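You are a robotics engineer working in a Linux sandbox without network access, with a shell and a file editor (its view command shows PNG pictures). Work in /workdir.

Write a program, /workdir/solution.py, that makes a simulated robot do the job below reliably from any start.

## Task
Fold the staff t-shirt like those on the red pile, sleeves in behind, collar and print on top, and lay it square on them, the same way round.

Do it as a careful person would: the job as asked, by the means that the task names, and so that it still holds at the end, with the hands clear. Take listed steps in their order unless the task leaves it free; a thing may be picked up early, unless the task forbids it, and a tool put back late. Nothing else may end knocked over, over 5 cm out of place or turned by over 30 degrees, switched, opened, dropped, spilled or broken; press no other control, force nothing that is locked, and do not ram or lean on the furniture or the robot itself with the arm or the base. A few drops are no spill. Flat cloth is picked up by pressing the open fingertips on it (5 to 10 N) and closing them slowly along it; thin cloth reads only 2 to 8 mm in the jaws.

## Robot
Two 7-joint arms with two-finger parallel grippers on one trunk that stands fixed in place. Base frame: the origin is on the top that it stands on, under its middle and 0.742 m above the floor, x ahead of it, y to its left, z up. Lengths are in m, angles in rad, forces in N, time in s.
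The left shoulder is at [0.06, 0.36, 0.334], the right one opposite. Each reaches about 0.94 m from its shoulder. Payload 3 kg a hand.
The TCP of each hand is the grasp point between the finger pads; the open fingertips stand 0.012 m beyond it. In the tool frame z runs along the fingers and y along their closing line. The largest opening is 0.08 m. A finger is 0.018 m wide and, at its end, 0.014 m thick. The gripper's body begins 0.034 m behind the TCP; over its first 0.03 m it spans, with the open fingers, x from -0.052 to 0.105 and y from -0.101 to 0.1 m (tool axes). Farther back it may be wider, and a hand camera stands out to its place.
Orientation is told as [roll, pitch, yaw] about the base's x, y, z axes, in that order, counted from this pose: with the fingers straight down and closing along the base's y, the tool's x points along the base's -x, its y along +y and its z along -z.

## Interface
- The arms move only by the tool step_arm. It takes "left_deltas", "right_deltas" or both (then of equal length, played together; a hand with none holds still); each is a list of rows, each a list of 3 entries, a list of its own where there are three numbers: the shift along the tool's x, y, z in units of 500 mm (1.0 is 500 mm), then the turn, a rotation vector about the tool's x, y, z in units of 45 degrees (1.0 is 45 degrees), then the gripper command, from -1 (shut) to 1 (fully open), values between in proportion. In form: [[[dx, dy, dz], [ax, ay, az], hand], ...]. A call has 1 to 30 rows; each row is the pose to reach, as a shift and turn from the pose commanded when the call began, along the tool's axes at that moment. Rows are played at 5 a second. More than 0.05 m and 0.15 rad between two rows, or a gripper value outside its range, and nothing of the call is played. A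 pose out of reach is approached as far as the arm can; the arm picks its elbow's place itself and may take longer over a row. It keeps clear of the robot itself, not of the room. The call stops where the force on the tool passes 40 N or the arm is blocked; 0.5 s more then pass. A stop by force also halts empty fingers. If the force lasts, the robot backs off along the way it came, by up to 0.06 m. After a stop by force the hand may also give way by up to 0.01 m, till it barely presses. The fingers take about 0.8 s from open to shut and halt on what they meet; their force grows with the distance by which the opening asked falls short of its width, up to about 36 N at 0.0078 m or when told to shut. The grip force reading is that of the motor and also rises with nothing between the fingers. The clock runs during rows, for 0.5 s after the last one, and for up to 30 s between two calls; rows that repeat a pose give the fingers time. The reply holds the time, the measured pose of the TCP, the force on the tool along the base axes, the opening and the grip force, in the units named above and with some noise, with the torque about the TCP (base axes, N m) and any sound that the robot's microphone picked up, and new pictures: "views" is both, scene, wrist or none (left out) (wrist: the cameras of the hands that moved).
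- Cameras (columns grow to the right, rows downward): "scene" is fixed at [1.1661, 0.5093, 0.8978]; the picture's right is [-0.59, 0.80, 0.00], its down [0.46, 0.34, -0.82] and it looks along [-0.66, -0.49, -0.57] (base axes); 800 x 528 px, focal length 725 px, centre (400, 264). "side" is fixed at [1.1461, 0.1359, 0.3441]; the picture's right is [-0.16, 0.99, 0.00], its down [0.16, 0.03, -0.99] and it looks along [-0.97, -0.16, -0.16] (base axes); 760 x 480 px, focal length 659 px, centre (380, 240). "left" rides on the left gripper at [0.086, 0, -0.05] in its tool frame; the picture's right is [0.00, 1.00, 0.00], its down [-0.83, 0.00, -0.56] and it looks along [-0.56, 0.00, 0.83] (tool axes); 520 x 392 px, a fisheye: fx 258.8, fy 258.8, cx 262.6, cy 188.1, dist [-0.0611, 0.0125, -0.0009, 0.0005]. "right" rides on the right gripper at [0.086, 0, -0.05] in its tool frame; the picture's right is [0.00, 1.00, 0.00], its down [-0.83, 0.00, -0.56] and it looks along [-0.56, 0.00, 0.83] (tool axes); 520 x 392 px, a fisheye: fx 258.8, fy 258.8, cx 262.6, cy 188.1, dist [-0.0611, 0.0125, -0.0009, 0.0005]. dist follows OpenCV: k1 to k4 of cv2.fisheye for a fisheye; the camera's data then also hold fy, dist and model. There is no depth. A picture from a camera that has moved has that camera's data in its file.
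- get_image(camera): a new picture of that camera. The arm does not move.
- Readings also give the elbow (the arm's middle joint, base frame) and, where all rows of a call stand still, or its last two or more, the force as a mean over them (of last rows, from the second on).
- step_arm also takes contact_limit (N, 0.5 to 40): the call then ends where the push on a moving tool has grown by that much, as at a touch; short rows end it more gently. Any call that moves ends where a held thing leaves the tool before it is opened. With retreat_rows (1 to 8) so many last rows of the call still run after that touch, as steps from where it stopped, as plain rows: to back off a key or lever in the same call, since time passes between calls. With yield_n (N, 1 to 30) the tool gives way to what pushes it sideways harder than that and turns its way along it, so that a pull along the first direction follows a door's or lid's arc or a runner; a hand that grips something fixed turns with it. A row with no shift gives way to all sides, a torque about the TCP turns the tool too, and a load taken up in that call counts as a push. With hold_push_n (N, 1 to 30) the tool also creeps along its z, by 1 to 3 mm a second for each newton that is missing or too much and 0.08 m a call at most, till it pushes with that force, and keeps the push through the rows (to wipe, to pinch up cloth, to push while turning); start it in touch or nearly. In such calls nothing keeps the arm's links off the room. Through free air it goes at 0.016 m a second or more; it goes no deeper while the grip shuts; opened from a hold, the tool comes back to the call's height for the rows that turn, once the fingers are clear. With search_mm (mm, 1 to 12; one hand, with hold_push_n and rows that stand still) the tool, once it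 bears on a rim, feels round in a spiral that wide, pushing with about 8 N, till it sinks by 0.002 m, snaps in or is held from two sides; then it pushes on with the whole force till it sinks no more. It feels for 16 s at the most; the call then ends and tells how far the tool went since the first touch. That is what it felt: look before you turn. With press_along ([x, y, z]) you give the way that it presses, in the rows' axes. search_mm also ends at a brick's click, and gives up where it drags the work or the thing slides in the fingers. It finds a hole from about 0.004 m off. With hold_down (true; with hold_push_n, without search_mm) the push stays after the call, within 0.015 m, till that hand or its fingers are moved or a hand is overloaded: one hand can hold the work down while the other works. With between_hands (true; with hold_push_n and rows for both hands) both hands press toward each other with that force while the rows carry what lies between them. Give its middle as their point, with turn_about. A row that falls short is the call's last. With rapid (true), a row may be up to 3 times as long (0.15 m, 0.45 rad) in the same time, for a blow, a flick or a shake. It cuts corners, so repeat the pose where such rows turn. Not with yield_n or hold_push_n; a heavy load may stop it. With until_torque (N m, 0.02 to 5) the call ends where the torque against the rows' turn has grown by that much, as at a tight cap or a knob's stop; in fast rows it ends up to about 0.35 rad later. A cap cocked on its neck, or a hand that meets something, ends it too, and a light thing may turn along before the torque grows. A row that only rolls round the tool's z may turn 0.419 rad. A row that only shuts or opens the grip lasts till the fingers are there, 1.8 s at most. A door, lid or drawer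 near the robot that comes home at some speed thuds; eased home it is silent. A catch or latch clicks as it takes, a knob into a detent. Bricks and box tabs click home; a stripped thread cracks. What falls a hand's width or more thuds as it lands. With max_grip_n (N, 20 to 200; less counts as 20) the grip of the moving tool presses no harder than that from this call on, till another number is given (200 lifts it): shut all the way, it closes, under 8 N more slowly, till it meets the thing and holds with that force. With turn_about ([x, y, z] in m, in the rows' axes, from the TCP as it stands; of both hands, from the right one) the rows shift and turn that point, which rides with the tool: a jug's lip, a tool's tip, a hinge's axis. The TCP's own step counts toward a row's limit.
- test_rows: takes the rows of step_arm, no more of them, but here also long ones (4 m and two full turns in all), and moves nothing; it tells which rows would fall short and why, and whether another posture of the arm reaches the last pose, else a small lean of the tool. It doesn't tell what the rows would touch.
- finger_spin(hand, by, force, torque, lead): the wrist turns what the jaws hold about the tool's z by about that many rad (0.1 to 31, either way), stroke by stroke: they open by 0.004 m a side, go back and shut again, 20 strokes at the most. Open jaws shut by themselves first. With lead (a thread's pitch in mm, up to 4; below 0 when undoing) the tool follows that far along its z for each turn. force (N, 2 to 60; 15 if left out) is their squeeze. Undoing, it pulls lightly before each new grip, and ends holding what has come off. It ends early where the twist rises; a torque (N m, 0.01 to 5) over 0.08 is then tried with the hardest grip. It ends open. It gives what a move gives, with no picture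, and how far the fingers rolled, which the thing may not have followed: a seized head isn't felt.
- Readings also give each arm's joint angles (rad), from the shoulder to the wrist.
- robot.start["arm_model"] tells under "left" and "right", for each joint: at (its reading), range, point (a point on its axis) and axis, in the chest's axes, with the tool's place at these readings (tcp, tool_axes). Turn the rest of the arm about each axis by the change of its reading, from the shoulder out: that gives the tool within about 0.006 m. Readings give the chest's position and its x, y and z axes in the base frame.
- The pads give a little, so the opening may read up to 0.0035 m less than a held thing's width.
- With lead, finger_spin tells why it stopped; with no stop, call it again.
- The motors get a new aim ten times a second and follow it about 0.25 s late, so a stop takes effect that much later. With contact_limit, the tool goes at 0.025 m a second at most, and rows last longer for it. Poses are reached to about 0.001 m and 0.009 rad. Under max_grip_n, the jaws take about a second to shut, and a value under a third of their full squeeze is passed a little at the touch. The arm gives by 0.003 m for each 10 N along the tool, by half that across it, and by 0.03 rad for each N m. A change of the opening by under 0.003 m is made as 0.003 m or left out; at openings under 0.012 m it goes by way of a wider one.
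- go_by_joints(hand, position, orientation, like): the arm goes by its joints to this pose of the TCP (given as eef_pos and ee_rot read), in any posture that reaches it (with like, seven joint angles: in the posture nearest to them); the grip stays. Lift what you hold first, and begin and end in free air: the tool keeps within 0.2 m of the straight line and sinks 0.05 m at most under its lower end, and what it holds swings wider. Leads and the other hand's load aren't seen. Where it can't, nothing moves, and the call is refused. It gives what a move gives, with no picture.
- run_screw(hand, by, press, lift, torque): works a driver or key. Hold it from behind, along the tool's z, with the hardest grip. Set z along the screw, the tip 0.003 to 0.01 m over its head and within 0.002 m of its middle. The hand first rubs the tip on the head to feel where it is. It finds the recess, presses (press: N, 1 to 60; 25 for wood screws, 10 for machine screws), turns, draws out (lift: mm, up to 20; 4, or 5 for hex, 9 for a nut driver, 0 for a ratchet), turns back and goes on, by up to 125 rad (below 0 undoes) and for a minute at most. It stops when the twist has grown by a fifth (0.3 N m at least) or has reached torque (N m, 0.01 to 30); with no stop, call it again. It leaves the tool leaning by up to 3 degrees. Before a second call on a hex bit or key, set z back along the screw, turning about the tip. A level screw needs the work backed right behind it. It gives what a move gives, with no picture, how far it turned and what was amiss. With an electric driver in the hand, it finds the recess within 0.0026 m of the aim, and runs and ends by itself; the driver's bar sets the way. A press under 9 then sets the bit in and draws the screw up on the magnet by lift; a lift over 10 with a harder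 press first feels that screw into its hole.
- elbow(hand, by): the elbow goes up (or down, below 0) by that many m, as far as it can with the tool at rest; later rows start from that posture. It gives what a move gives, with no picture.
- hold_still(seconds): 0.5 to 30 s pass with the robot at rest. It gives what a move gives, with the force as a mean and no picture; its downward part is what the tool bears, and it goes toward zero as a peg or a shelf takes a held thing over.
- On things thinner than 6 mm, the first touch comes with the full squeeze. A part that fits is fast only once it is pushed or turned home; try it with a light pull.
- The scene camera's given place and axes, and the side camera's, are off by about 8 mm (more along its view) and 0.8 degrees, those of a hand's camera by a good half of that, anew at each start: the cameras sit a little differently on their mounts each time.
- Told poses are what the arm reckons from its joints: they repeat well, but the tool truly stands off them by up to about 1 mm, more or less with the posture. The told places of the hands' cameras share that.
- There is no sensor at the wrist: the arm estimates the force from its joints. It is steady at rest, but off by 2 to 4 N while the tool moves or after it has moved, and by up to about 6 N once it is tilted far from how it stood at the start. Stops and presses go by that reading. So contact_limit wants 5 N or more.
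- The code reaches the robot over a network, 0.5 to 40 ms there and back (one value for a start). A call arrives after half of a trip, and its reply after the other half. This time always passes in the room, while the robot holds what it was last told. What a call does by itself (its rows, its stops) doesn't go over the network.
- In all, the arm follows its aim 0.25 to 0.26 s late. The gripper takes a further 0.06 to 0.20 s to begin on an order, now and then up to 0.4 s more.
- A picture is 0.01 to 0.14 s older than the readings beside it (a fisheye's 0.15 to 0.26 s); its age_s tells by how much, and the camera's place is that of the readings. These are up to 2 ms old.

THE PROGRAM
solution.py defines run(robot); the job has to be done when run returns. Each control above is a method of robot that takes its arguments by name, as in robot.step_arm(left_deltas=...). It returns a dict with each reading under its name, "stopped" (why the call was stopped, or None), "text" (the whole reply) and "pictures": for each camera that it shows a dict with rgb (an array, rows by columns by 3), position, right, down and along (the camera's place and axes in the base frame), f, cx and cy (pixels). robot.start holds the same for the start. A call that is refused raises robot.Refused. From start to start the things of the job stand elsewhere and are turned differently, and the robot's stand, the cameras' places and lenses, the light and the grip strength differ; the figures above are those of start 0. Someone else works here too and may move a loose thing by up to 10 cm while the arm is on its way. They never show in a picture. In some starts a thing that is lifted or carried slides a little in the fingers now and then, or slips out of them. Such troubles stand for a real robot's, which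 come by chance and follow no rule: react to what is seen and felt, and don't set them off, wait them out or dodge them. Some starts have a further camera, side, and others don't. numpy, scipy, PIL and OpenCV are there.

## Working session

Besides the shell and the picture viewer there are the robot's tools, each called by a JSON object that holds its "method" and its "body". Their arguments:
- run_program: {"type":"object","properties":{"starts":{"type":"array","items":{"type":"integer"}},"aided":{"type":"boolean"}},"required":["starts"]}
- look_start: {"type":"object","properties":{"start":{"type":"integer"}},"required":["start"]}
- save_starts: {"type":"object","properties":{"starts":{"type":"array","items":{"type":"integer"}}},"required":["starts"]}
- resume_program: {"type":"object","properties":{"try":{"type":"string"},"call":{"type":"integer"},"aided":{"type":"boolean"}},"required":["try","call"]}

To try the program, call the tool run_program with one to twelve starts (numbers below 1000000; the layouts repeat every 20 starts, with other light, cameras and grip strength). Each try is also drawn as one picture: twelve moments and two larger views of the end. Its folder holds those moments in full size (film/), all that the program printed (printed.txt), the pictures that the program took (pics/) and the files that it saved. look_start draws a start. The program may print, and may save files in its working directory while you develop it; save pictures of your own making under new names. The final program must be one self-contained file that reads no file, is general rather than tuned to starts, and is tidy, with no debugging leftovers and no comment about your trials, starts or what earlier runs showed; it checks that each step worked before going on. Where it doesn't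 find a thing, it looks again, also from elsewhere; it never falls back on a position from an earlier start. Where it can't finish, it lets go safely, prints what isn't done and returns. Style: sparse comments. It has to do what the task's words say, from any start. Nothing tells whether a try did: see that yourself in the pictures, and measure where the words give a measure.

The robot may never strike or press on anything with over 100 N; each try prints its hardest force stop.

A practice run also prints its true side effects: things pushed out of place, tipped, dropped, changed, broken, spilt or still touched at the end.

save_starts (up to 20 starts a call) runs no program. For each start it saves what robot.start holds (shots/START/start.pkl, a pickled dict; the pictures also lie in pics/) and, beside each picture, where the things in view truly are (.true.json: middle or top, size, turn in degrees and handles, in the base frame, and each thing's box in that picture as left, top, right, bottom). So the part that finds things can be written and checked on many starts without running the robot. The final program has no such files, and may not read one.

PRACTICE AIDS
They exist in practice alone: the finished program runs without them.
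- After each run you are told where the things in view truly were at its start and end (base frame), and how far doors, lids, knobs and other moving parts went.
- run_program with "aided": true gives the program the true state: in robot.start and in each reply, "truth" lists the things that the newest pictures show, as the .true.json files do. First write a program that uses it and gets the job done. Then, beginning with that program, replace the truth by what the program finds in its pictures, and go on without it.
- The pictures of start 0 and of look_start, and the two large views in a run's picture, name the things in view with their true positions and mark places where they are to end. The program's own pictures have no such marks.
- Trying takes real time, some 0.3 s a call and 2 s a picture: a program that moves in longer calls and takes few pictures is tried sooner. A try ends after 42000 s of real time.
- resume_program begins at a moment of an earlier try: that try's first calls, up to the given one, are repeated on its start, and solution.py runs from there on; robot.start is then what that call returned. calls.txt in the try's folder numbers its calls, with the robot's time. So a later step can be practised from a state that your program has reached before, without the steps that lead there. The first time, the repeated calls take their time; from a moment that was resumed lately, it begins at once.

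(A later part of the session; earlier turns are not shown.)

View /workdir/v/a.jpg

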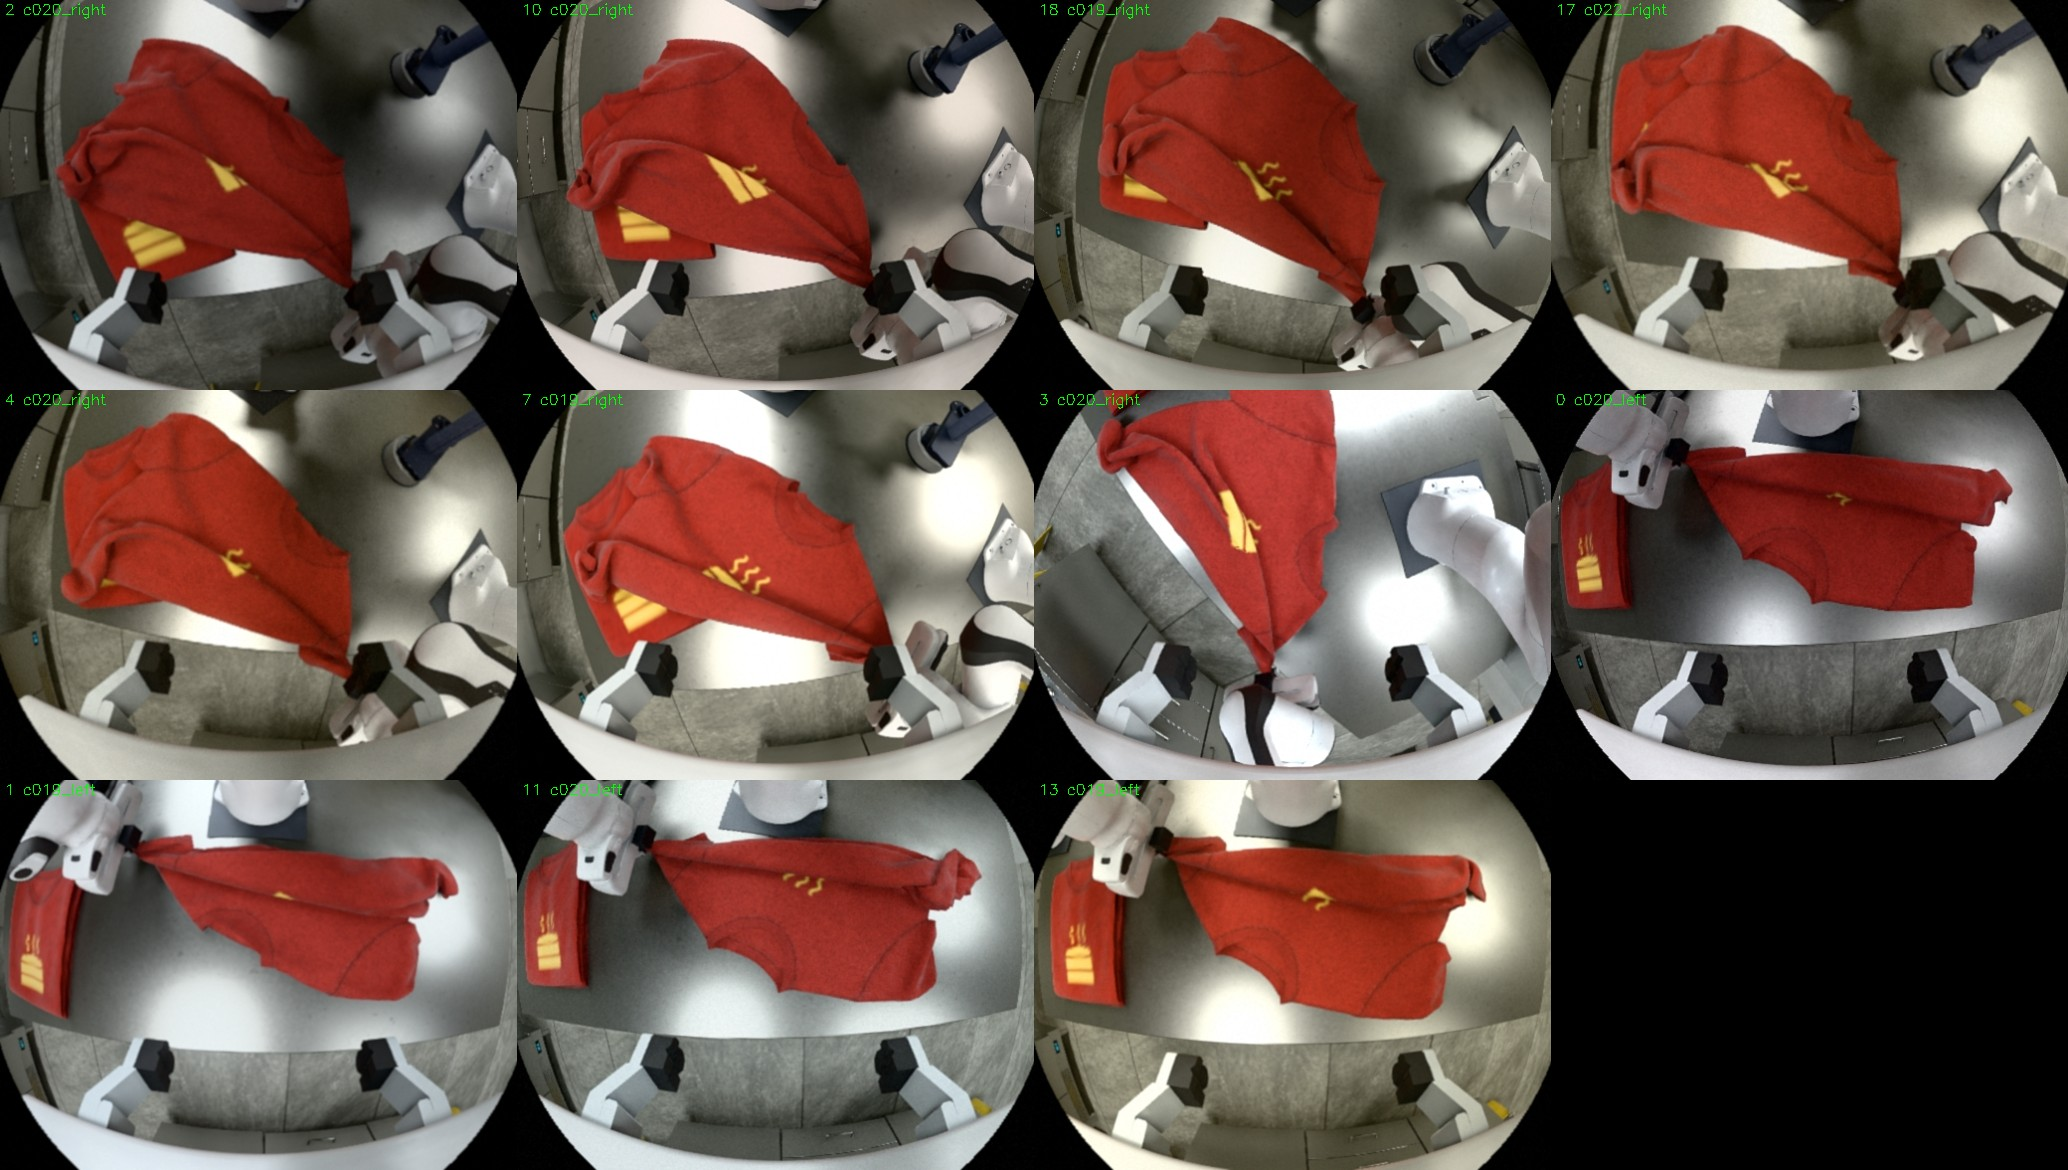

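```bash
cd /workdir && wc -l dev/*.py
```

```text
   14 dev/diag.py
   14 dev/e1.py
   21 dev/e2.py
   40 dev/e3.py
   99 dev/e4.py
   22 dev/e5.py
  237 dev/e6.py
   25 dev/e7.py
   24 dev/e8.py
   66 dev/fake.py
   14 dev/fin.py
   16 dev/jl.py
  264 dev/job.py
  109 dev/lib0.py
   10 dev/mont.py
  156 dev/motion.py
    8 dev/ortho.py
   11 dev/patch.py
   21 dev/pick.py
  114 dev/plan.py
  217 dev/sight.py
   32 dev/spy.py
   17 dev/t_collar.py
   26 dev/t_e8.py
    9 dev/t_low.py
   20 dev/t_plan.py
   14 dev/t_probe.py
   18 dev/t_survey.py
   15 dev/tops.py
   11 dev/tr.py
   35 dev/vis.py
 1699 total
```

```bash
cd /workdir && cat dev/job.py
```

```text
HANG = np.array([0.38, 0.0, 1.04])
HANG_YAW = {"left": 0.55, "right": 3.54}
BACK_LENGTH = 0.66
FOLDED_LENGTH = 0.36


class Job:
    def __init__(self, robot):
        self.arms = Arms(robot)
        self.trim = {h: np.zeros(3) for h in HANDS}
        self.table = -0.005
        self.pile = self.brink = None

    def holds(self, hand):
        return self.arms.aim[hand][2] == 0

    def go(self, *steps, **options):
        if not self.arms.move(*steps, **options):
            raise Setback(self.arms.reading["stopped"] or "a pose was out of reach")
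        if any(self.holds(h) and self.arms.width(h) < 0.0006 for h in HANDS):
            raise Setback("the shirt is not in the fingers")

    def route(self, *stations):
        """Steps through stations {hand: (position, yaw, tilt)}, each hand leaning as its arm needs."""
        steps, standing = [], dict(self.arms.aim)
        now = {h: (p, *yaw_and_tilt(turn)) for h, (p, turn, _) in standing.items()}
        leaning = {h: now[h][2] for h in HANDS}
        for station in stations:
            legs = {}
            for h in filter(station.get, HANDS):
                goal = (*station[h], *(None, now[h][1], np.zeros(3))[len(station[h]):])
                legs[h] = [(p, easy_yaw(h, p, yaw, 2 * np.pi), tilt) for p, yaw, tilt in (now[h], goal)]
                now[h] = goal
            count = np.ceil(max(max(length(b[0] - a[0]) / 0.14, abs(b[1] - a[1]) / 0.7, 1) for a, b in legs.values()))
            for f in np.arange(1, count + 1) / count:
                options, tilts = {}, {}
                for h, leg in legs.items():
                    p, yaw, tilt = (a + f * (b - a) for a, b in zip(*leg))
                    tilts[h] = (TILTS + tilt)[length(TILTS + tilt) < 1.7]
                    cost = 0.04 * length(tilts[h] - tilt) ** 2 + 0.01 * (f < 1) * length(tilts[h] - leaning[h]) ** 2
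                    options[h] = (p, spin(tilts[h]) @ down(yaw), cost)
                for h, i in best_pair(options, self.pile, standing).items():
                    standing[h], leaning[h] = (options[h][0], options[h][1][i]), tilts[h][i]
                steps.append({h: standing[h] for h in legs})
        return steps

    def overhead(self, hand, target, height, yaw=None):
        ahead = toward(bearing(hand, target) if yaw is None else yaw)
        reach = (target - SHOULDER[hand]) * LEVEL
        place = target + height * UP - unit(reach) * excess(length(reach) - 0.56)
        p, turn = camera_pose(place, target + 0.12 * height * ahead, np.cross(UP, ahead))
        return (p, *yaw_and_tilt(turn))

    def photograph(self, hands, *steps):
        self.go(*steps, {"rows": 2, **{h: () for h in hands}}, views="both", **FAST)  #dev
        #final self.go(*steps, {"rows": 2, **{h: () for h in hands}}, views="wrist", **FAST)
        return [View(self.arms.reading["pictures"][h], self.trim[h]) for h in hands]

    def look(self, station):
        """Pictures from the hands of a station; any other free hand goes aside."""
        free = [h for h in HANDS if not self.holds(h)]
        rise = {h: (self.arms.place(h) * LEVEL + 0.24 * UP,) for h in free if self.arms.place(h)[2] < 0.2}
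        aside = {h: (np.array([0.36, 0.69 * SIDE[h], 0.36]), -0.3 * SIDE[h]) for h in free}
        steps = self.route(*filter(None, [rise, aside | station]))
        steps[-1] = {h: (*pose, 0.08) for h, pose in steps[-1].items()}
        views = self.photograph(list(station), *steps)
        self.arms.raise_elbows(free)
        return views

    def pinch(self, grips, opening, slack=0.15, inward=0.0):
        """Pinch up cloth at {hand: (point, yaw)}; a hand leans only about its closing line."""
        twist, tilt = (m.ravel() for m in np.meshgrid(np.linspace(-slack, slack, 13), np.linspace(-0.64, 0.64, 33)))
        options = {}
        for h, (p, yaw) in grips.items():
            turns = spin((yaw + twist)[:, None] * UP) @ DOWNWARD @ spin(tilt[:, None] * [0, 1, 0])
            wound = excess(abs(wrap(yaw + twist - bearing(h, p) + 0.785 * SIDE[h])) - 2.3)
            cost = 0.1 * tilt ** 2 + 0.02 * (twist / slack) ** 2 + 0.2 * wound
            options[h] = (p + 0.016 * UP, turns, cost + 0.5 * strain(h, p + 0.075 * UP, turns, self.pile))
        chosen = best_pair(options, self.pile, self.arms.aim)
        turns = {h: options[h][1][i] for h, i in chosen.items()}
        spots = {h: grips[h][0] - 0.006 * turns[h][:, 2] * LEVEL + inward * abs(twist[i]) for h, i in chosen.items()}
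        log('pinch',{h:(np.round(spots[h],3).tolist(),*np.round([grips[h][1],twist[i],tilt[i],strain(h,options[h][0],turns[h],self.pile)],2).tolist()) for h,i in chosen.items()})  #dev
        for h, spot in spots.items():
            stations = [{h: (spot + 0.15 * UP, *yaw_and_tilt(turns[h]))}]
            if self.holds(h):
                self.go({h: (None, None, opening)})
                stations.insert(0, {h: (self.arms.place(h) + 0.1 * UP,)})
            self.go(*self.route(*stations), {h: (spot + 0.075 * UP, turns[h], opening)},
                    {h: (spot + 0.028 * UP,), "step": 0.012}, **FAST)
            self.arms.move({h: (spot - 0.012 * UP,)}, step=0.004, contact_limit=5)
        self.go({h: (None, None, 0.0) for h in grips}, views='both')  #dev
        #final self.go({h: (None, None, 0.0) for h in grips})

    def survey(self):
        views = self.look({"left": self.overhead("left", np.array([0.5, 0.3, 0]), 0.58),
                           "right": self.overhead("right", np.array([0.4, -0.14, 0]), 0.62)})
        self.pile, _ = find_pile(views, self.table)
        self.brink = find_brink(views, self.pile)
        return loose_cloth(views, self.pile)

    def measure_pile(self):
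        """Seen from two opposite ways, the print also shows how far each camera sits off its told place."""
        target = self.pile(0.03, 0, PILE_HEIGHT)
        views = [self.look({"right": self.overhead("right", target, 0.44, bearing("right", target) + turn)})[0]
                 for turn in (-0.6, np.pi - 0.6)]
        views += self.look({"left": self.overhead("left", self.pile(0.07), 0.48)})
        marks = [find_print(*plan_view([v], self.table + PILE_HEIGHT)) for v in views]
        for h, i in (("right", 0), ("left", 2)):
            self.trim[h] += ((marks[0] + marks[1]) / 2 - marks[i]) @ views[i].axes
        piles = [find_pile([View(v.camera, self.trim["right"])], self.table) for v in views[:2]]
        log('trim',self.trim,*[(p.origin.round(4),round(np.degrees(p.angle),1),f) for p,f in piles])  #dev
        self.pile = Frame((piles[0][0].origin + piles[1][0].origin) / 2, heading(piles[0][0].a + piles[1][0].a))

    def lift_by_tip(self, hand, heap):
        tip, out = tips(heap)[0]
        heap = loose_cloth(self.look({hand: self.overhead(hand, tip - 0.03 * out, 0.42)}), self.pile)
        tip, out = min(tips(heap), key=lambda t: length(t[0] - tip))
        spot = GRID[heap][length(GRID[heap] - tip) < 0.04].mean(0) + self.table * UP
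        self.pinch({hand: (spot, heading(-out))}, 0.06, slack=1.1)
        self.table = self.pile.origin[2] = self.arms.place(hand)[2] - 0.0165
        middle = GRID[heap].mean(0)
        self.hang(hand, {hand: ((spot + middle) / 2 + 0.25 * UP,)}, {hand: (middle + 0.65 * UP, HANG_YAW[hand])})

    def hang(self, hand, *stations, lower=0.0):
        tilt = 1.45 * toward(bearing(hand, HANG) - np.pi / 2)
        self.go(*self.route(*stations, {hand: (HANG - lower * UP, HANG_YAW[hand], tilt)}), **FAST)

    def take_lowest(self, hand):
        views, eye = [], HANG * LEVEL + 0.265 * UP
        for way in toward(-SIDE[hand] * np.radians([92, 148, 120])):
            p, turn = camera_pose(eye - 0.31 * way, eye + 0.065 * UP, np.cross(UP, way))
            views += self.photograph([hand], {hand: (p, turn, 0.08)})
        corner = lowest_corner(views, eye + 0.035 * UP)
        log('corner',corner)  #dev
        if corner is None:
            raise Setback("no hanging corner in view")
        turn, spot = spin(1.6 * np.cross(way, UP)) @ down(heading(way)), corner + 0.024 * UP
        self.go({hand: (spot - 0.11 * way, turn, 0.08)}, {hand: (spot + 0.008 * way,), "step": 0.025}, **FAST)
        self.go({hand: (None, None, 0.0)})

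    def spread(self, holder):
        """Taut between a sleeve and the opposite hem corner, the shirt is swept onto the table, shoulders first."""
        taker, (run, _) = OTHER[holder], spreading_site(self.pile, self.brink, holder)
        span = length(self.arms.place(holder) - self.arms.place(taker)) - 0.012
        sleeve = run(0.17, 0.25, 0.045 + 0.025 * (pile_gap(self.pile, run(0.17, 0.25)) < 0.04))
        hems = sleeve + (span - 0.08) * toward(run.angle - np.arange(0.9, 1.5, 0.05)) + 0.06 * UP
        drawn = sleeve + np.linspace(0, 1, 13)[:, None, None] * (hems - sleeve)
        hem = hems[np.argmin(awkward(taker, hems) + overhang(self.brink, hems) + 3 * blocked(drawn).max(0)
                             - 0.1 * run.local(hems)[0])]
        log('spread',run.origin,np.degrees(run.angle),span,hem)  #dev

        def hold(*places):
            return {h: (p, run.angle + turn) for h, p, turn in zip((holder, taker), places, (-np.pi / 2, np.pi / 2))}

        def taut(p, slope=0.5):
            return hold(p, p + span * (np.sin(slope) * UP - np.cos(slope) * run.l))

        self.go(*self.route(hold(run(0.05, 0.27, 0.58), run(0.05, 0.33 - span, 0.64)), taut(run(-0.09, 0.2, 0.31))), **FAST)
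        self.arms.raise_elbows(HANDS)
        steps = self.route(taut(run(-0.11, 0.2, 0.245)), taut(sleeve))
        self.go(steps[0] | {"rows": 3}, *(step | {"step": VAR['v']} for step in steps[1:]), views='scene', **FAST)
        middle = (self.arms.place(taker) + 3 * hem) / 4 + 0.1 * UP
        self.go(*self.route({taker: (middle,)}, {taker: (hem,)}), step=0.045)
        self.go({taker: (None, None, 0.08)})
        return Frame(run(0.013, 0.005), run.angle - 0.29)

    def look_at(self, target):
        hand = min(HANDS, key=lambda h: self.holds(h) + abs(length((target - SHOULDER[h]) * LEVEL) - 0.4))
        return self.look({hand: self.overhead(hand, target, 0.46)})

    def take_shoulders(self, site):
        neck, edges = find_collar(loose_cloth(self.look_at(site(0.05, -0.03)), self.pile), site, 0.08)
        if neck is None:
            raise Setback("the collar does not lie open")
        log('neck',neck.origin,np.degrees(neck.angle),np.array(site.local(neck.origin)))  #dev
        grips = {}
        for h, edge, side in zip(HANDS if neck.a[0] > 0 else HANDS[::-1], edges, (1, -1)):
            i = round(VAR['d'] / CELL)
            inward = heading(edge[i + 6] - edge[i - 12]) - side * np.pi / 2
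            grips[h] = (edge[i] + 0.02 * toward(inward) + self.table * UP, inward + np.pi * (h == "left" or neck.a[0] < 0))
        self.pinch({h: grips[h] for h in sorted(grips, key=self.holds)}, 0.05, slack=0.7, inward=0.022 * neck.a)
        return neck

    def halve(self, neck, facing):
        """Hanging by its shoulders, the shirt is laid down hem first and then back over itself."""
        site, _ = halving_site(self.pile, self.brink, facing)
        half, level = VAR['s'] + 0.055 + 0.94 * VAR['d'], 0.003 + 0.34 * VAR['d']
        drop, hem = BACK_LENGTH - level + 0.012, 2 * FOLDED_LENGTH - BACK_LENGTH
        log('halve',site.origin,np.degrees(site.angle),half,drop)  #dev

        def hold(along, up, tilt=0.0):
            return {h: (site(along, facing * SIDE[h] * half, up), site.angle + np.pi * (h == "left" or facing < 0),
                        -tilt * site.l) for h in HANDS}

        rise = {h: (self.arms.place(h) + 0.25 * UP + 0.1 * neck.a,) for h in HANDS}
        self.go(*self.route(rise, hold(0.12, drop + 0.08)), **FAST)
        self.go(*self.route(hold(hem - 0.01, drop + 0.06)), {"rows": 5}, views='both')
        self.arms.raise_elbows(HANDS)
        self.go(*self.route(hold(hem, drop + 0.01), hold(hem + 0.14, drop - 0.10), hold(0.395, drop - 0.30)), step=0.03, views='scene')
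        end = hold(level, 0.025, 0.3)
        for p, _, _ in end.values():
            p[2] += np.interp(pile_gap(self.pile, p), [0.04, 0.12, 0.14], [PILE_HEIGHT + 0.008, 0.012, 0])
        self.go(*self.route(hold(0.2, 0.21)), step=0.03, views='both')
        self.go(*self.route(end), step=0.03, views='scene')
        self.go({h: (None, None, 0.04) for h in HANDS})
        return site

    def take_crease(self, site):
        views = self.look_at(site(0.17, 0.03))
        cloth, ink = plan_view(views, self.table + 0.012)
        neck, _ = find_collar(loose_cloth(views, self.pile), site, 0.02)
        origin = (neck or site).origin
        middle = find_print(cloth, ink * (length((GRID - site(0.24)) * LEVEL) < 0.11))
        if middle is None:
            raise Setback("the print is not on top")
        shirt = Frame(origin, heading(middle - origin))
        fold = 0.15 + np.nanmedian(run_out(cloth, shirt(0.15, CREASE + np.linspace(-0.02, 0.02, 5)), shirt.a, 0.28))
        log('crease',bool(neck),shirt.origin,np.degrees(shirt.angle),np.array(site.local(origin)),fold,0.15+run_out(cloth, shirt(0.15, [-.14,0,.14]), shirt.a, 0.28),shirt.local(middle)[0])  #dev
        near = np.clip(2 * fold - BACK_LENGTH + 0.035, 0.04, 0.11)
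        self.pinch({"right": (shirt(near, CREASE), shirt.angle), "left": (shirt(fold - 0.03, CREASE), shirt.angle + np.pi)}, VAR['ro'])
        return shirt, fold

    def lay_on_pile(self, shirt, fold):
        """Hanging by one crease, the shirt tucks its far side under as it is laid out and back."""
        pile = self.pile
        start, turn = shirt(fold - 0.178), wrap(pile.angle - shirt.angle + 1) - 1
        along = {h: (self.arms.place(h) - start) @ shirt.a for h in HANDS}

        def hold(across, up, tilt=0.0, share=1.0):
            f = Frame(start + share * (pile.origin - start), shirt.angle + share * turn)
            station = {h: (f(along[h], across, PILE_HEIGHT + up), f.angle + np.pi * (h == "left"), -tilt * f.a) for h in HANDS}
            for h, (p, _, _) in station.items():
                while length(p - SHOULDER[h]) > 0.925:
                    p += 0.003 * unit((SHOULDER[h] - p) @ f.l * f.l)
            return station

        self.go(*self.route(hold(CREASE - 0.01, 0.06, share=0), hold(0.0, 0.3, share=0)), views='scene')
        self.go(*self.route(*[hold(0.03 + 0.13 * s, 0.54, share=s) for s in np.linspace(0.15, 1, 2 + int(abs(turn) / 0.4))]), {"rows": 3}, views='both')
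        self.arms.raise_elbows(HANDS)
        self.go(*self.route(hold(0.07, 0.52)), {"rows": 3}, step=0.02)
        self.go(*self.route(hold(-0.075, 0.385), hold(-0.15, 0.30)), step=0.025, views='scene')
        self.go(*self.route(hold(0.01, 0.135, 0.3), hold(0.127, 0.03, 0.5)), step=0.025, views='both')
        self.go({h: (None, None, 0.035) for h in HANDS})
        self.go({h: (self.arms.place(h) - 0.07 * self.arms.aim[h][1][:, 2],) for h in HANDS}, step=0.02)
        self.look({"right": self.overhead("right", pile.origin, 0.5)})
        self.arms.robot.get_image(camera='side') if 'side' in self.arms.robot.start['pictures'] else 0  #dev


XS=[(.36,.183),(.405,.124),(.311,.008),(.412,.079),(.311,-.072),(.421,-.047),(.391,.128),(.398,-.067),(.376,.064),(.424,.104),(.314,.011),(.383,.114),(.333,.055),(.396,.184),(.352,.025),(.374,.199),(.303,.069),(.3,-.039),(.444,.007),(.495,.132)]  #dev
def run(robot):
    n=int(np.argmin(length(np.array(XS)-robot.shirt['centre'][:2])))
    order=[2,10,18,17,4,7,0,1,3,11,15,13]; k=order.index(n) if n in order else 0
    VAR.update(d=.125,s=(0,.008,.016)[k%3],v=(.07,.145)[k%2],ro=.05); log(n,VAR)
    job = Job(robot)
    heap = job.survey()
    job.measure_pile()
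    holder = min(HANDS, key=lambda h: halving_site(job.pile, job.brink, SIDE[h])[1] + spreading_site(job.pile, job.brink, h)[1])
    job.lift_by_tip(holder, heap)
    job.take_lowest(OTHER[holder])
    site = job.spread(holder)
    site = job.halve(job.take_shoulders(site), SIDE[holder])
    job.lay_on_pile(*job.take_crease(site))
```

```bash
cd /workdir && cat dev/motion.py dev/plan.py
```

```text
from contextlib import suppress

import cv2
import numpy as np
from scipy import ndimage
from scipy.optimize import least_squares
from scipy.spatial.transform import Rotation

HANDS = ("left", "right")
OTHER = {"left": "right", "right": "left"}
SIDE = {"left": 1.0, "right": -1.0}
SHOULDER = {h: np.array([0.06, 0.36 * SIDE[h], 0.334]) for h in HANDS}
UP = np.array([0.0, 0.0, 1.0])
LEVEL = np.array([1.0, 1.0, 0.0])
DOWNWARD = np.diag([-1.0, 1.0, -1.0])
CAMERA_AT = np.array([0.086, 0.0, -0.05])
CAMERA_AXES = np.array([[0, 1, 0], [-0.8268, 0, -0.5625], [-0.5625, 0, 0.8268]]).T
FAST = dict(rapid=True, step=0.07, swing=0.24)


class Setback(Exception):
    pass


def unit(v):
    v = np.asarray(v, float)
    return v / (np.linalg.norm(v, axis=-1, keepdims=True) + 1e-12)


def length(v):
    return np.linalg.norm(v, axis=-1)


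def heading(v):
    return np.arctan2(v[1], v[0])


def toward(angle):
    return np.stack([np.cos(angle), np.sin(angle), np.zeros_like(angle, float)], -1)


def wrap(angle, period=2 * np.pi):
    return (angle + period / 2) % period - period / 2


def excess(x):
    return np.maximum(x, 0)


def spin(rotvec):
    return Rotation.from_rotvec(rotvec).as_matrix()


def down(yaw):
    return spin(yaw * UP) @ DOWNWARD


def bearing(hand, p):
    return heading(p - SHOULDER[hand])


def easy_yaw(hand, p, yaw, period=np.pi):
    middle = bearing(hand, p) - 0.785 * SIDE[hand]
    return middle + wrap(yaw - middle, period)


def yaw_and_tilt(turn):
    tilt = unit(np.cross(-UP, turn[:, 2])) * np.arccos(min(1, -turn[2, 2]))
    return heading(spin(-tilt) @ turn[:, 1]) - np.pi / 2, tilt


def camera_pose(place, target, right):
    along = unit(np.subtract(target, place))
    right = unit(right - along * np.dot(right, along))
    axes = np.stack([right, np.cross(along, right), along], 1)
    turn = Rotation.from_matrix(axes @ CAMERA_AXES.T).as_matrix()
    return place - turn @ CAMERA_AT, turn


class Arms:
    """Plays steps of the form {hand: (position, orientation, opening)}; None keeps a value."""

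    def __init__(self, robot):
        self.robot = robot
        self.reading = robot.start
        self.aim = {h: (*self.measured(h), 0.08 if self.width(h) > 0.02 else 0.0) for h in HANDS}

    def measured(self, hand):
        turn = Rotation.from_euler("xyz", self.reading[hand + "_ee_rot"]).as_matrix()
        return np.array(self.reading[hand + "_eef_pos"]), turn @ DOWNWARD

    def place(self, hand):
        return self.aim[hand][0]

    def width(self, hand):
        return self.reading[hand + "_gripper_width"]

    def track(self, steps, step, swing):
        now = {h: self.aim[h] for h in HANDS if any(h in s for s in steps)}
        track = {h: [] for h in now}
        for s in steps:
            goal, turns, count = {}, {}, s.get("rows", 1)
            for h, old in now.items():
                new = (*s.get(h, ()), None, None, None)
                goal[h] = tuple(o if n is None else n for o, n in zip(old, new))
                turns[h] = Rotation.from_matrix(old[1].T @ goal[h][1]).as_rotvec()
                need = max(length(goal[h][0] - old[0]) / s.get("step", step), length(turns[h]) / swing)
                count = max(count, int(np.ceil(need)))
            for h, (p, turn, opening) in now.items():
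                track[h] += [(p + f * (goal[h][0] - p), turn @ spin(f * turns[h]), goal[h][2])
                             for f in np.arange(1, count + 1) / count]
            now = goal
        return track

    def rows(self, track):
        rows = {}
        for h, poses in track.items():
            p, turn, _ = self.aim[h]
            rows[h + "_deltas"] = [[(turn.T @ (q - p) / 0.5).tolist(),
                                    (Rotation.from_matrix(turn.T @ r).as_rotvec() * 4 / np.pi).tolist(),
                                    opening / 0.04 - 1] for q, r, opening in poses]
        return rows

    def test(self, *steps):
        track = self.track(steps, 9, 1.6)
        return self.robot.test_rows(**self.rows(track))

    def move(self, *steps, step=0.04, swing=0.13, views=None, **options):
        track = self.track(steps, step, swing)
        count = len(next(iter(track.values())))
        for first in range(0, count, 30):
            part = {h: poses[first:first + 30] for h, poses in track.items()}
            if views and first + 30 >= count:
                options["views"] = views
            self.reading = self.robot.step_arm(**self.rows(part), **options)
            for h, poses in part.items():
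                cut = self.reading["stopped"] or h + " hand out of reach" in self.reading["text"]
                self.aim[h] = (*self.measured(h), poses[-1][2]) if cut else poses[-1]
            if self.reading["stopped"]:
                return False
        return all(length(self.place(h) - poses[-1][0]) < 0.03 for h, poses in track.items())

    def raise_elbows(self, hands):
        for h in hands:
            p, turn, opening = self.aim[h]
            outward = unit(np.cross(UP, p - 0.207 * turn[:, 2] - SHOULDER[h]))
            if opening == 0.08 and abs(self.reading[h + "_joint angles"][2]) > 1.3:
                way = bearing(h, p)
                roll = SIDE[h] * (easy_yaw(h, p, yaw_and_tilt(turn)[0], 2 * np.pi) - way)
                with suppress(self.robot.Refused):
                    self.reading = self.robot.go_by_joints(
                        hand=h, position=p.tolist(), like=[-SIDE[h] * way, 0, 0, 2, 0, 1.4, roll],
                        orientation=Rotation.from_matrix(turn @ DOWNWARD).as_euler("xyz").tolist())
            elif abs((self.reading[h + "_elbow"] - SHOULDER[h]) @ outward) > 0.11:
                with suppress(self.robot.Refused):
                    self.reading = self.robot.elbow(hand=h, by=0.2)


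VAR={}  #dev
CREASE = 0.146
SHOULDER_GRIP = 0.185


def awkward(hand, p, mast=0.21):
    """How hard it is for a hand to work above a point: too near or far, or by the mast or the other arm."""
    p, own = p * LEVEL, SHOULDER[hand] * LEVEL
    reach = length(p - own)
    past = own + unit(p - own) * np.clip(-unit(p - own) @ own, 0, reach)[..., None]
    return (0.5 * excess(0.30 - reach) + 3 * excess(0.23 - reach) + 3 * excess(reach - 0.74)
            + 3 * excess(mast - length(p)) + 3 * excess(0.14 - length(past))
            + 3 * excess(0.25 - length(p - SHOULDER[OTHER[hand]] * LEVEL)))


def blocked(p):
    return excess(0.075 - length(p * LEVEL)) + sum(excess(0.11 - length((p - s) * LEVEL)) for s in SHOULDER.values())


def overhang(brink, p):
    over = np.maximum(brink.local(p)[0], -0.1 - brink.local(p)[1])
    return excess(over + 0.015) + 0.03 * excess(over + 0.1) + blocked(p)


def overlap(pile, p):
    return excess(0.02 - pile_gap(pile, p)) + 0.03 * excess(0.08 - pile_gap(pile, p))


def best_site(cost, degrees, height):
    x, y, angle = (m.ravel() for m in np.meshgrid(np.arange(0.08, 0.62, 0.01), np.arange(-0.28, 0.385, 0.01),
                                                  np.radians(np.arange(*degrees, 5.0))))
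    sites = Frame(np.stack([x, y, np.full_like(x, height)], -1), angle)
    costs = cost(sites)
    return Frame(sites.origin[costs.argmin()], angle[costs.argmin()]), costs.min()


def halving_site(pile, brink, facing):
    """Where the neck is to lie; `facing` is 1 with the collar toward the robot and -1 with it away."""
    def cost(site):
        total = awkward("right", site(0.07, CREASE)) + awkward("left", site(0.32, CREASE))
        total += sum(awkward(h, site(along, facing * SIDE[h] * SHOULDER_GRIP)) for h in HANDS for along in (0.045, 0.35))
        total += sum(overhang(brink, site(0, across)) + overlap(pile, site(0, across)) for across in (-0.08, 0.08))
        for across, on_table, off_pile in ((-0.23, 0.3, 0.15), (-0.12, 1, 1), (0, 2, 2), (0.14, 3, 3), (0.23, 1, 1)):
            for p in (site(along, across) for along in (0.03, 0.19, 0.355)):
                total += on_table * overhang(brink, p) + off_pile * overlap(pile, p)
        return total

    return best_site(cost, (-10, 71) if facing > 0 else (140, 206), pile.origin[2])


def spreading_site(pile, brink, holder):
    """Where the neck is to land, and the way of the sweep, with the sleeve held on the sweep's left."""
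    taker = OTHER[holder]

    def cost(site):
        total = awkward(holder, site(0.11, 0.17)) + awkward(taker, site(0, -0.18)) + awkward(taker, site(0.3, -0.33))
        total += sum(0.5 * awkward(holder, site(*p), mast=0.165) for p in ((-0.11, 0.2), (-0.03, 0.215), (0.17, 0.25)))
        total += sum(blocked(site(-0.14, across)) for across in np.linspace(-0.4, 0.1, 11))
        for p in ((-0.01, -0.23), (0.02, -0.19), (-0.04, -0.16), (-0.05, -0.06), (0, 0.09), (0.08, 0.2), (0.14, 0.17)):
            total += 2 * overhang(brink, site(*p)) + 2 * overlap(pile, site(*p))
        for p in ((0.17, 0.27), (0.21, 0.1), (0.25, -0.05), (0.28, -0.2), (0.32, -0.33), (0.03, -0.33)):
            total += 0.4 * overhang(brink, site(*p))
        return total + 0.1 * overlap(pile, site(0.06, -0.3)) + 0.3 * overlap(pile, site(0.17, 0.29))

    return best_site(cost, (-10, 51) if holder == "left" else (165, 211), pile.origin[2])


LIMB_RADII = np.array([0.04, 0.04, 0.04, 0.03, 0.06, 0.065, 0.055, 0.085, 0.07, 0.07, 0.08, 0.07])
PALM = np.array([[-0.052, 0, -0.034], [0.105, 0, -0.034], [0, 0.1, -0.034], [0, -0.1, -0.034]])
TILTS = np.array([(x, y, 0) for x in np.arange(-1.6, 1.61, 0.08) for y in np.arange(-1.6, 1.61, 0.08)
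                  if np.hypot(x, y) < 1.62])


def limbs(hand, p, turn):
    """Spheres along an arm with its elbow up, and the distance from its shoulder to its wrist."""
    x, y, z = np.moveaxis(turn, -1, 0)
    shoulder = SHOULDER[hand]
    back = shoulder - (p - 0.207 * z)
    wrist = p - 0.207 * z + 0.088 * unit(back - z * np.sum(back * z, -1, keepdims=True))
    span, way = length(wrist - shoulder), unit(wrist - shoulder)
    cos = np.clip((span ** 2 - 0.0475) / (0.654 * span), -1, 1)[..., None]
    elbow = shoulder + 0.327 * (cos * way + np.sqrt(1 - cos ** 2) * unit(UP - way * way[..., 2:]))
    spheres = [p - 0.065 * z + s * y for s in (-0.07, 0, 0.07)] + [p - 0.06 * z + 0.086 * x]
    spheres += [p - s * z for s in (0.14, 0.207, 0.25)] + [wrist + s * (elbow - wrist) for s in (0, 0.33, 0.66, 1)]
    return np.stack(spheres + [(elbow + shoulder) / 2], -2), span


def strain(hand, p, turns, pile, other=None):
    spheres, span = limbs(hand, p, turns)
    cost = excess(0.25 - span) + 3 * excess(0.22 - span) + excess(span - 0.68) + 3 * excess(span - 0.71)
    cost += excess(LIMB_RADII + 0.05 - length(spheres * LEVEL)).max(-1)
    for h, shoulder in SHOULDER.items():
        gap = spheres - shoulder
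        gap[..., 2] = excess(gap[..., 2])
        cost += excess(LIMB_RADII + 0.11 - length(gap))[..., :7 if h == hand else None].max(-1)
    palm = p + np.swapaxes(turns @ PALM.T, -1, -2)
    floor = pile.origin[2] + PILE_HEIGHT * (pile_gap(pile, palm) < 0.01) if pile else 0
    cost += 5 * excess(floor + 0.018 - palm[..., 2]).max(-1)
    if other is not None:
        gaps = length(spheres[..., None, :] - limbs(OTHER[hand], *other[:2])[0])
        cost += 1.5 * excess(LIMB_RADII[:, None] + LIMB_RADII + 0.06 - gaps).max((-1, -2))
    return cost


def best_pair(options, pile, standing):
    """From {hand: (position, orientations, their costs)}, the orientations that suit both arms."""
    chosen, poses = {}, {h: None if h in options else standing[h] for h in HANDS}
    for hand in list(options) * len(options):
        p, turns, cost = options[hand]
        chosen[hand] = np.argmin(cost + strain(hand, p, turns, pile, poses[OTHER[hand]]))
        poses[hand] = (p, turns[chosen[hand]])
    return chosen
```

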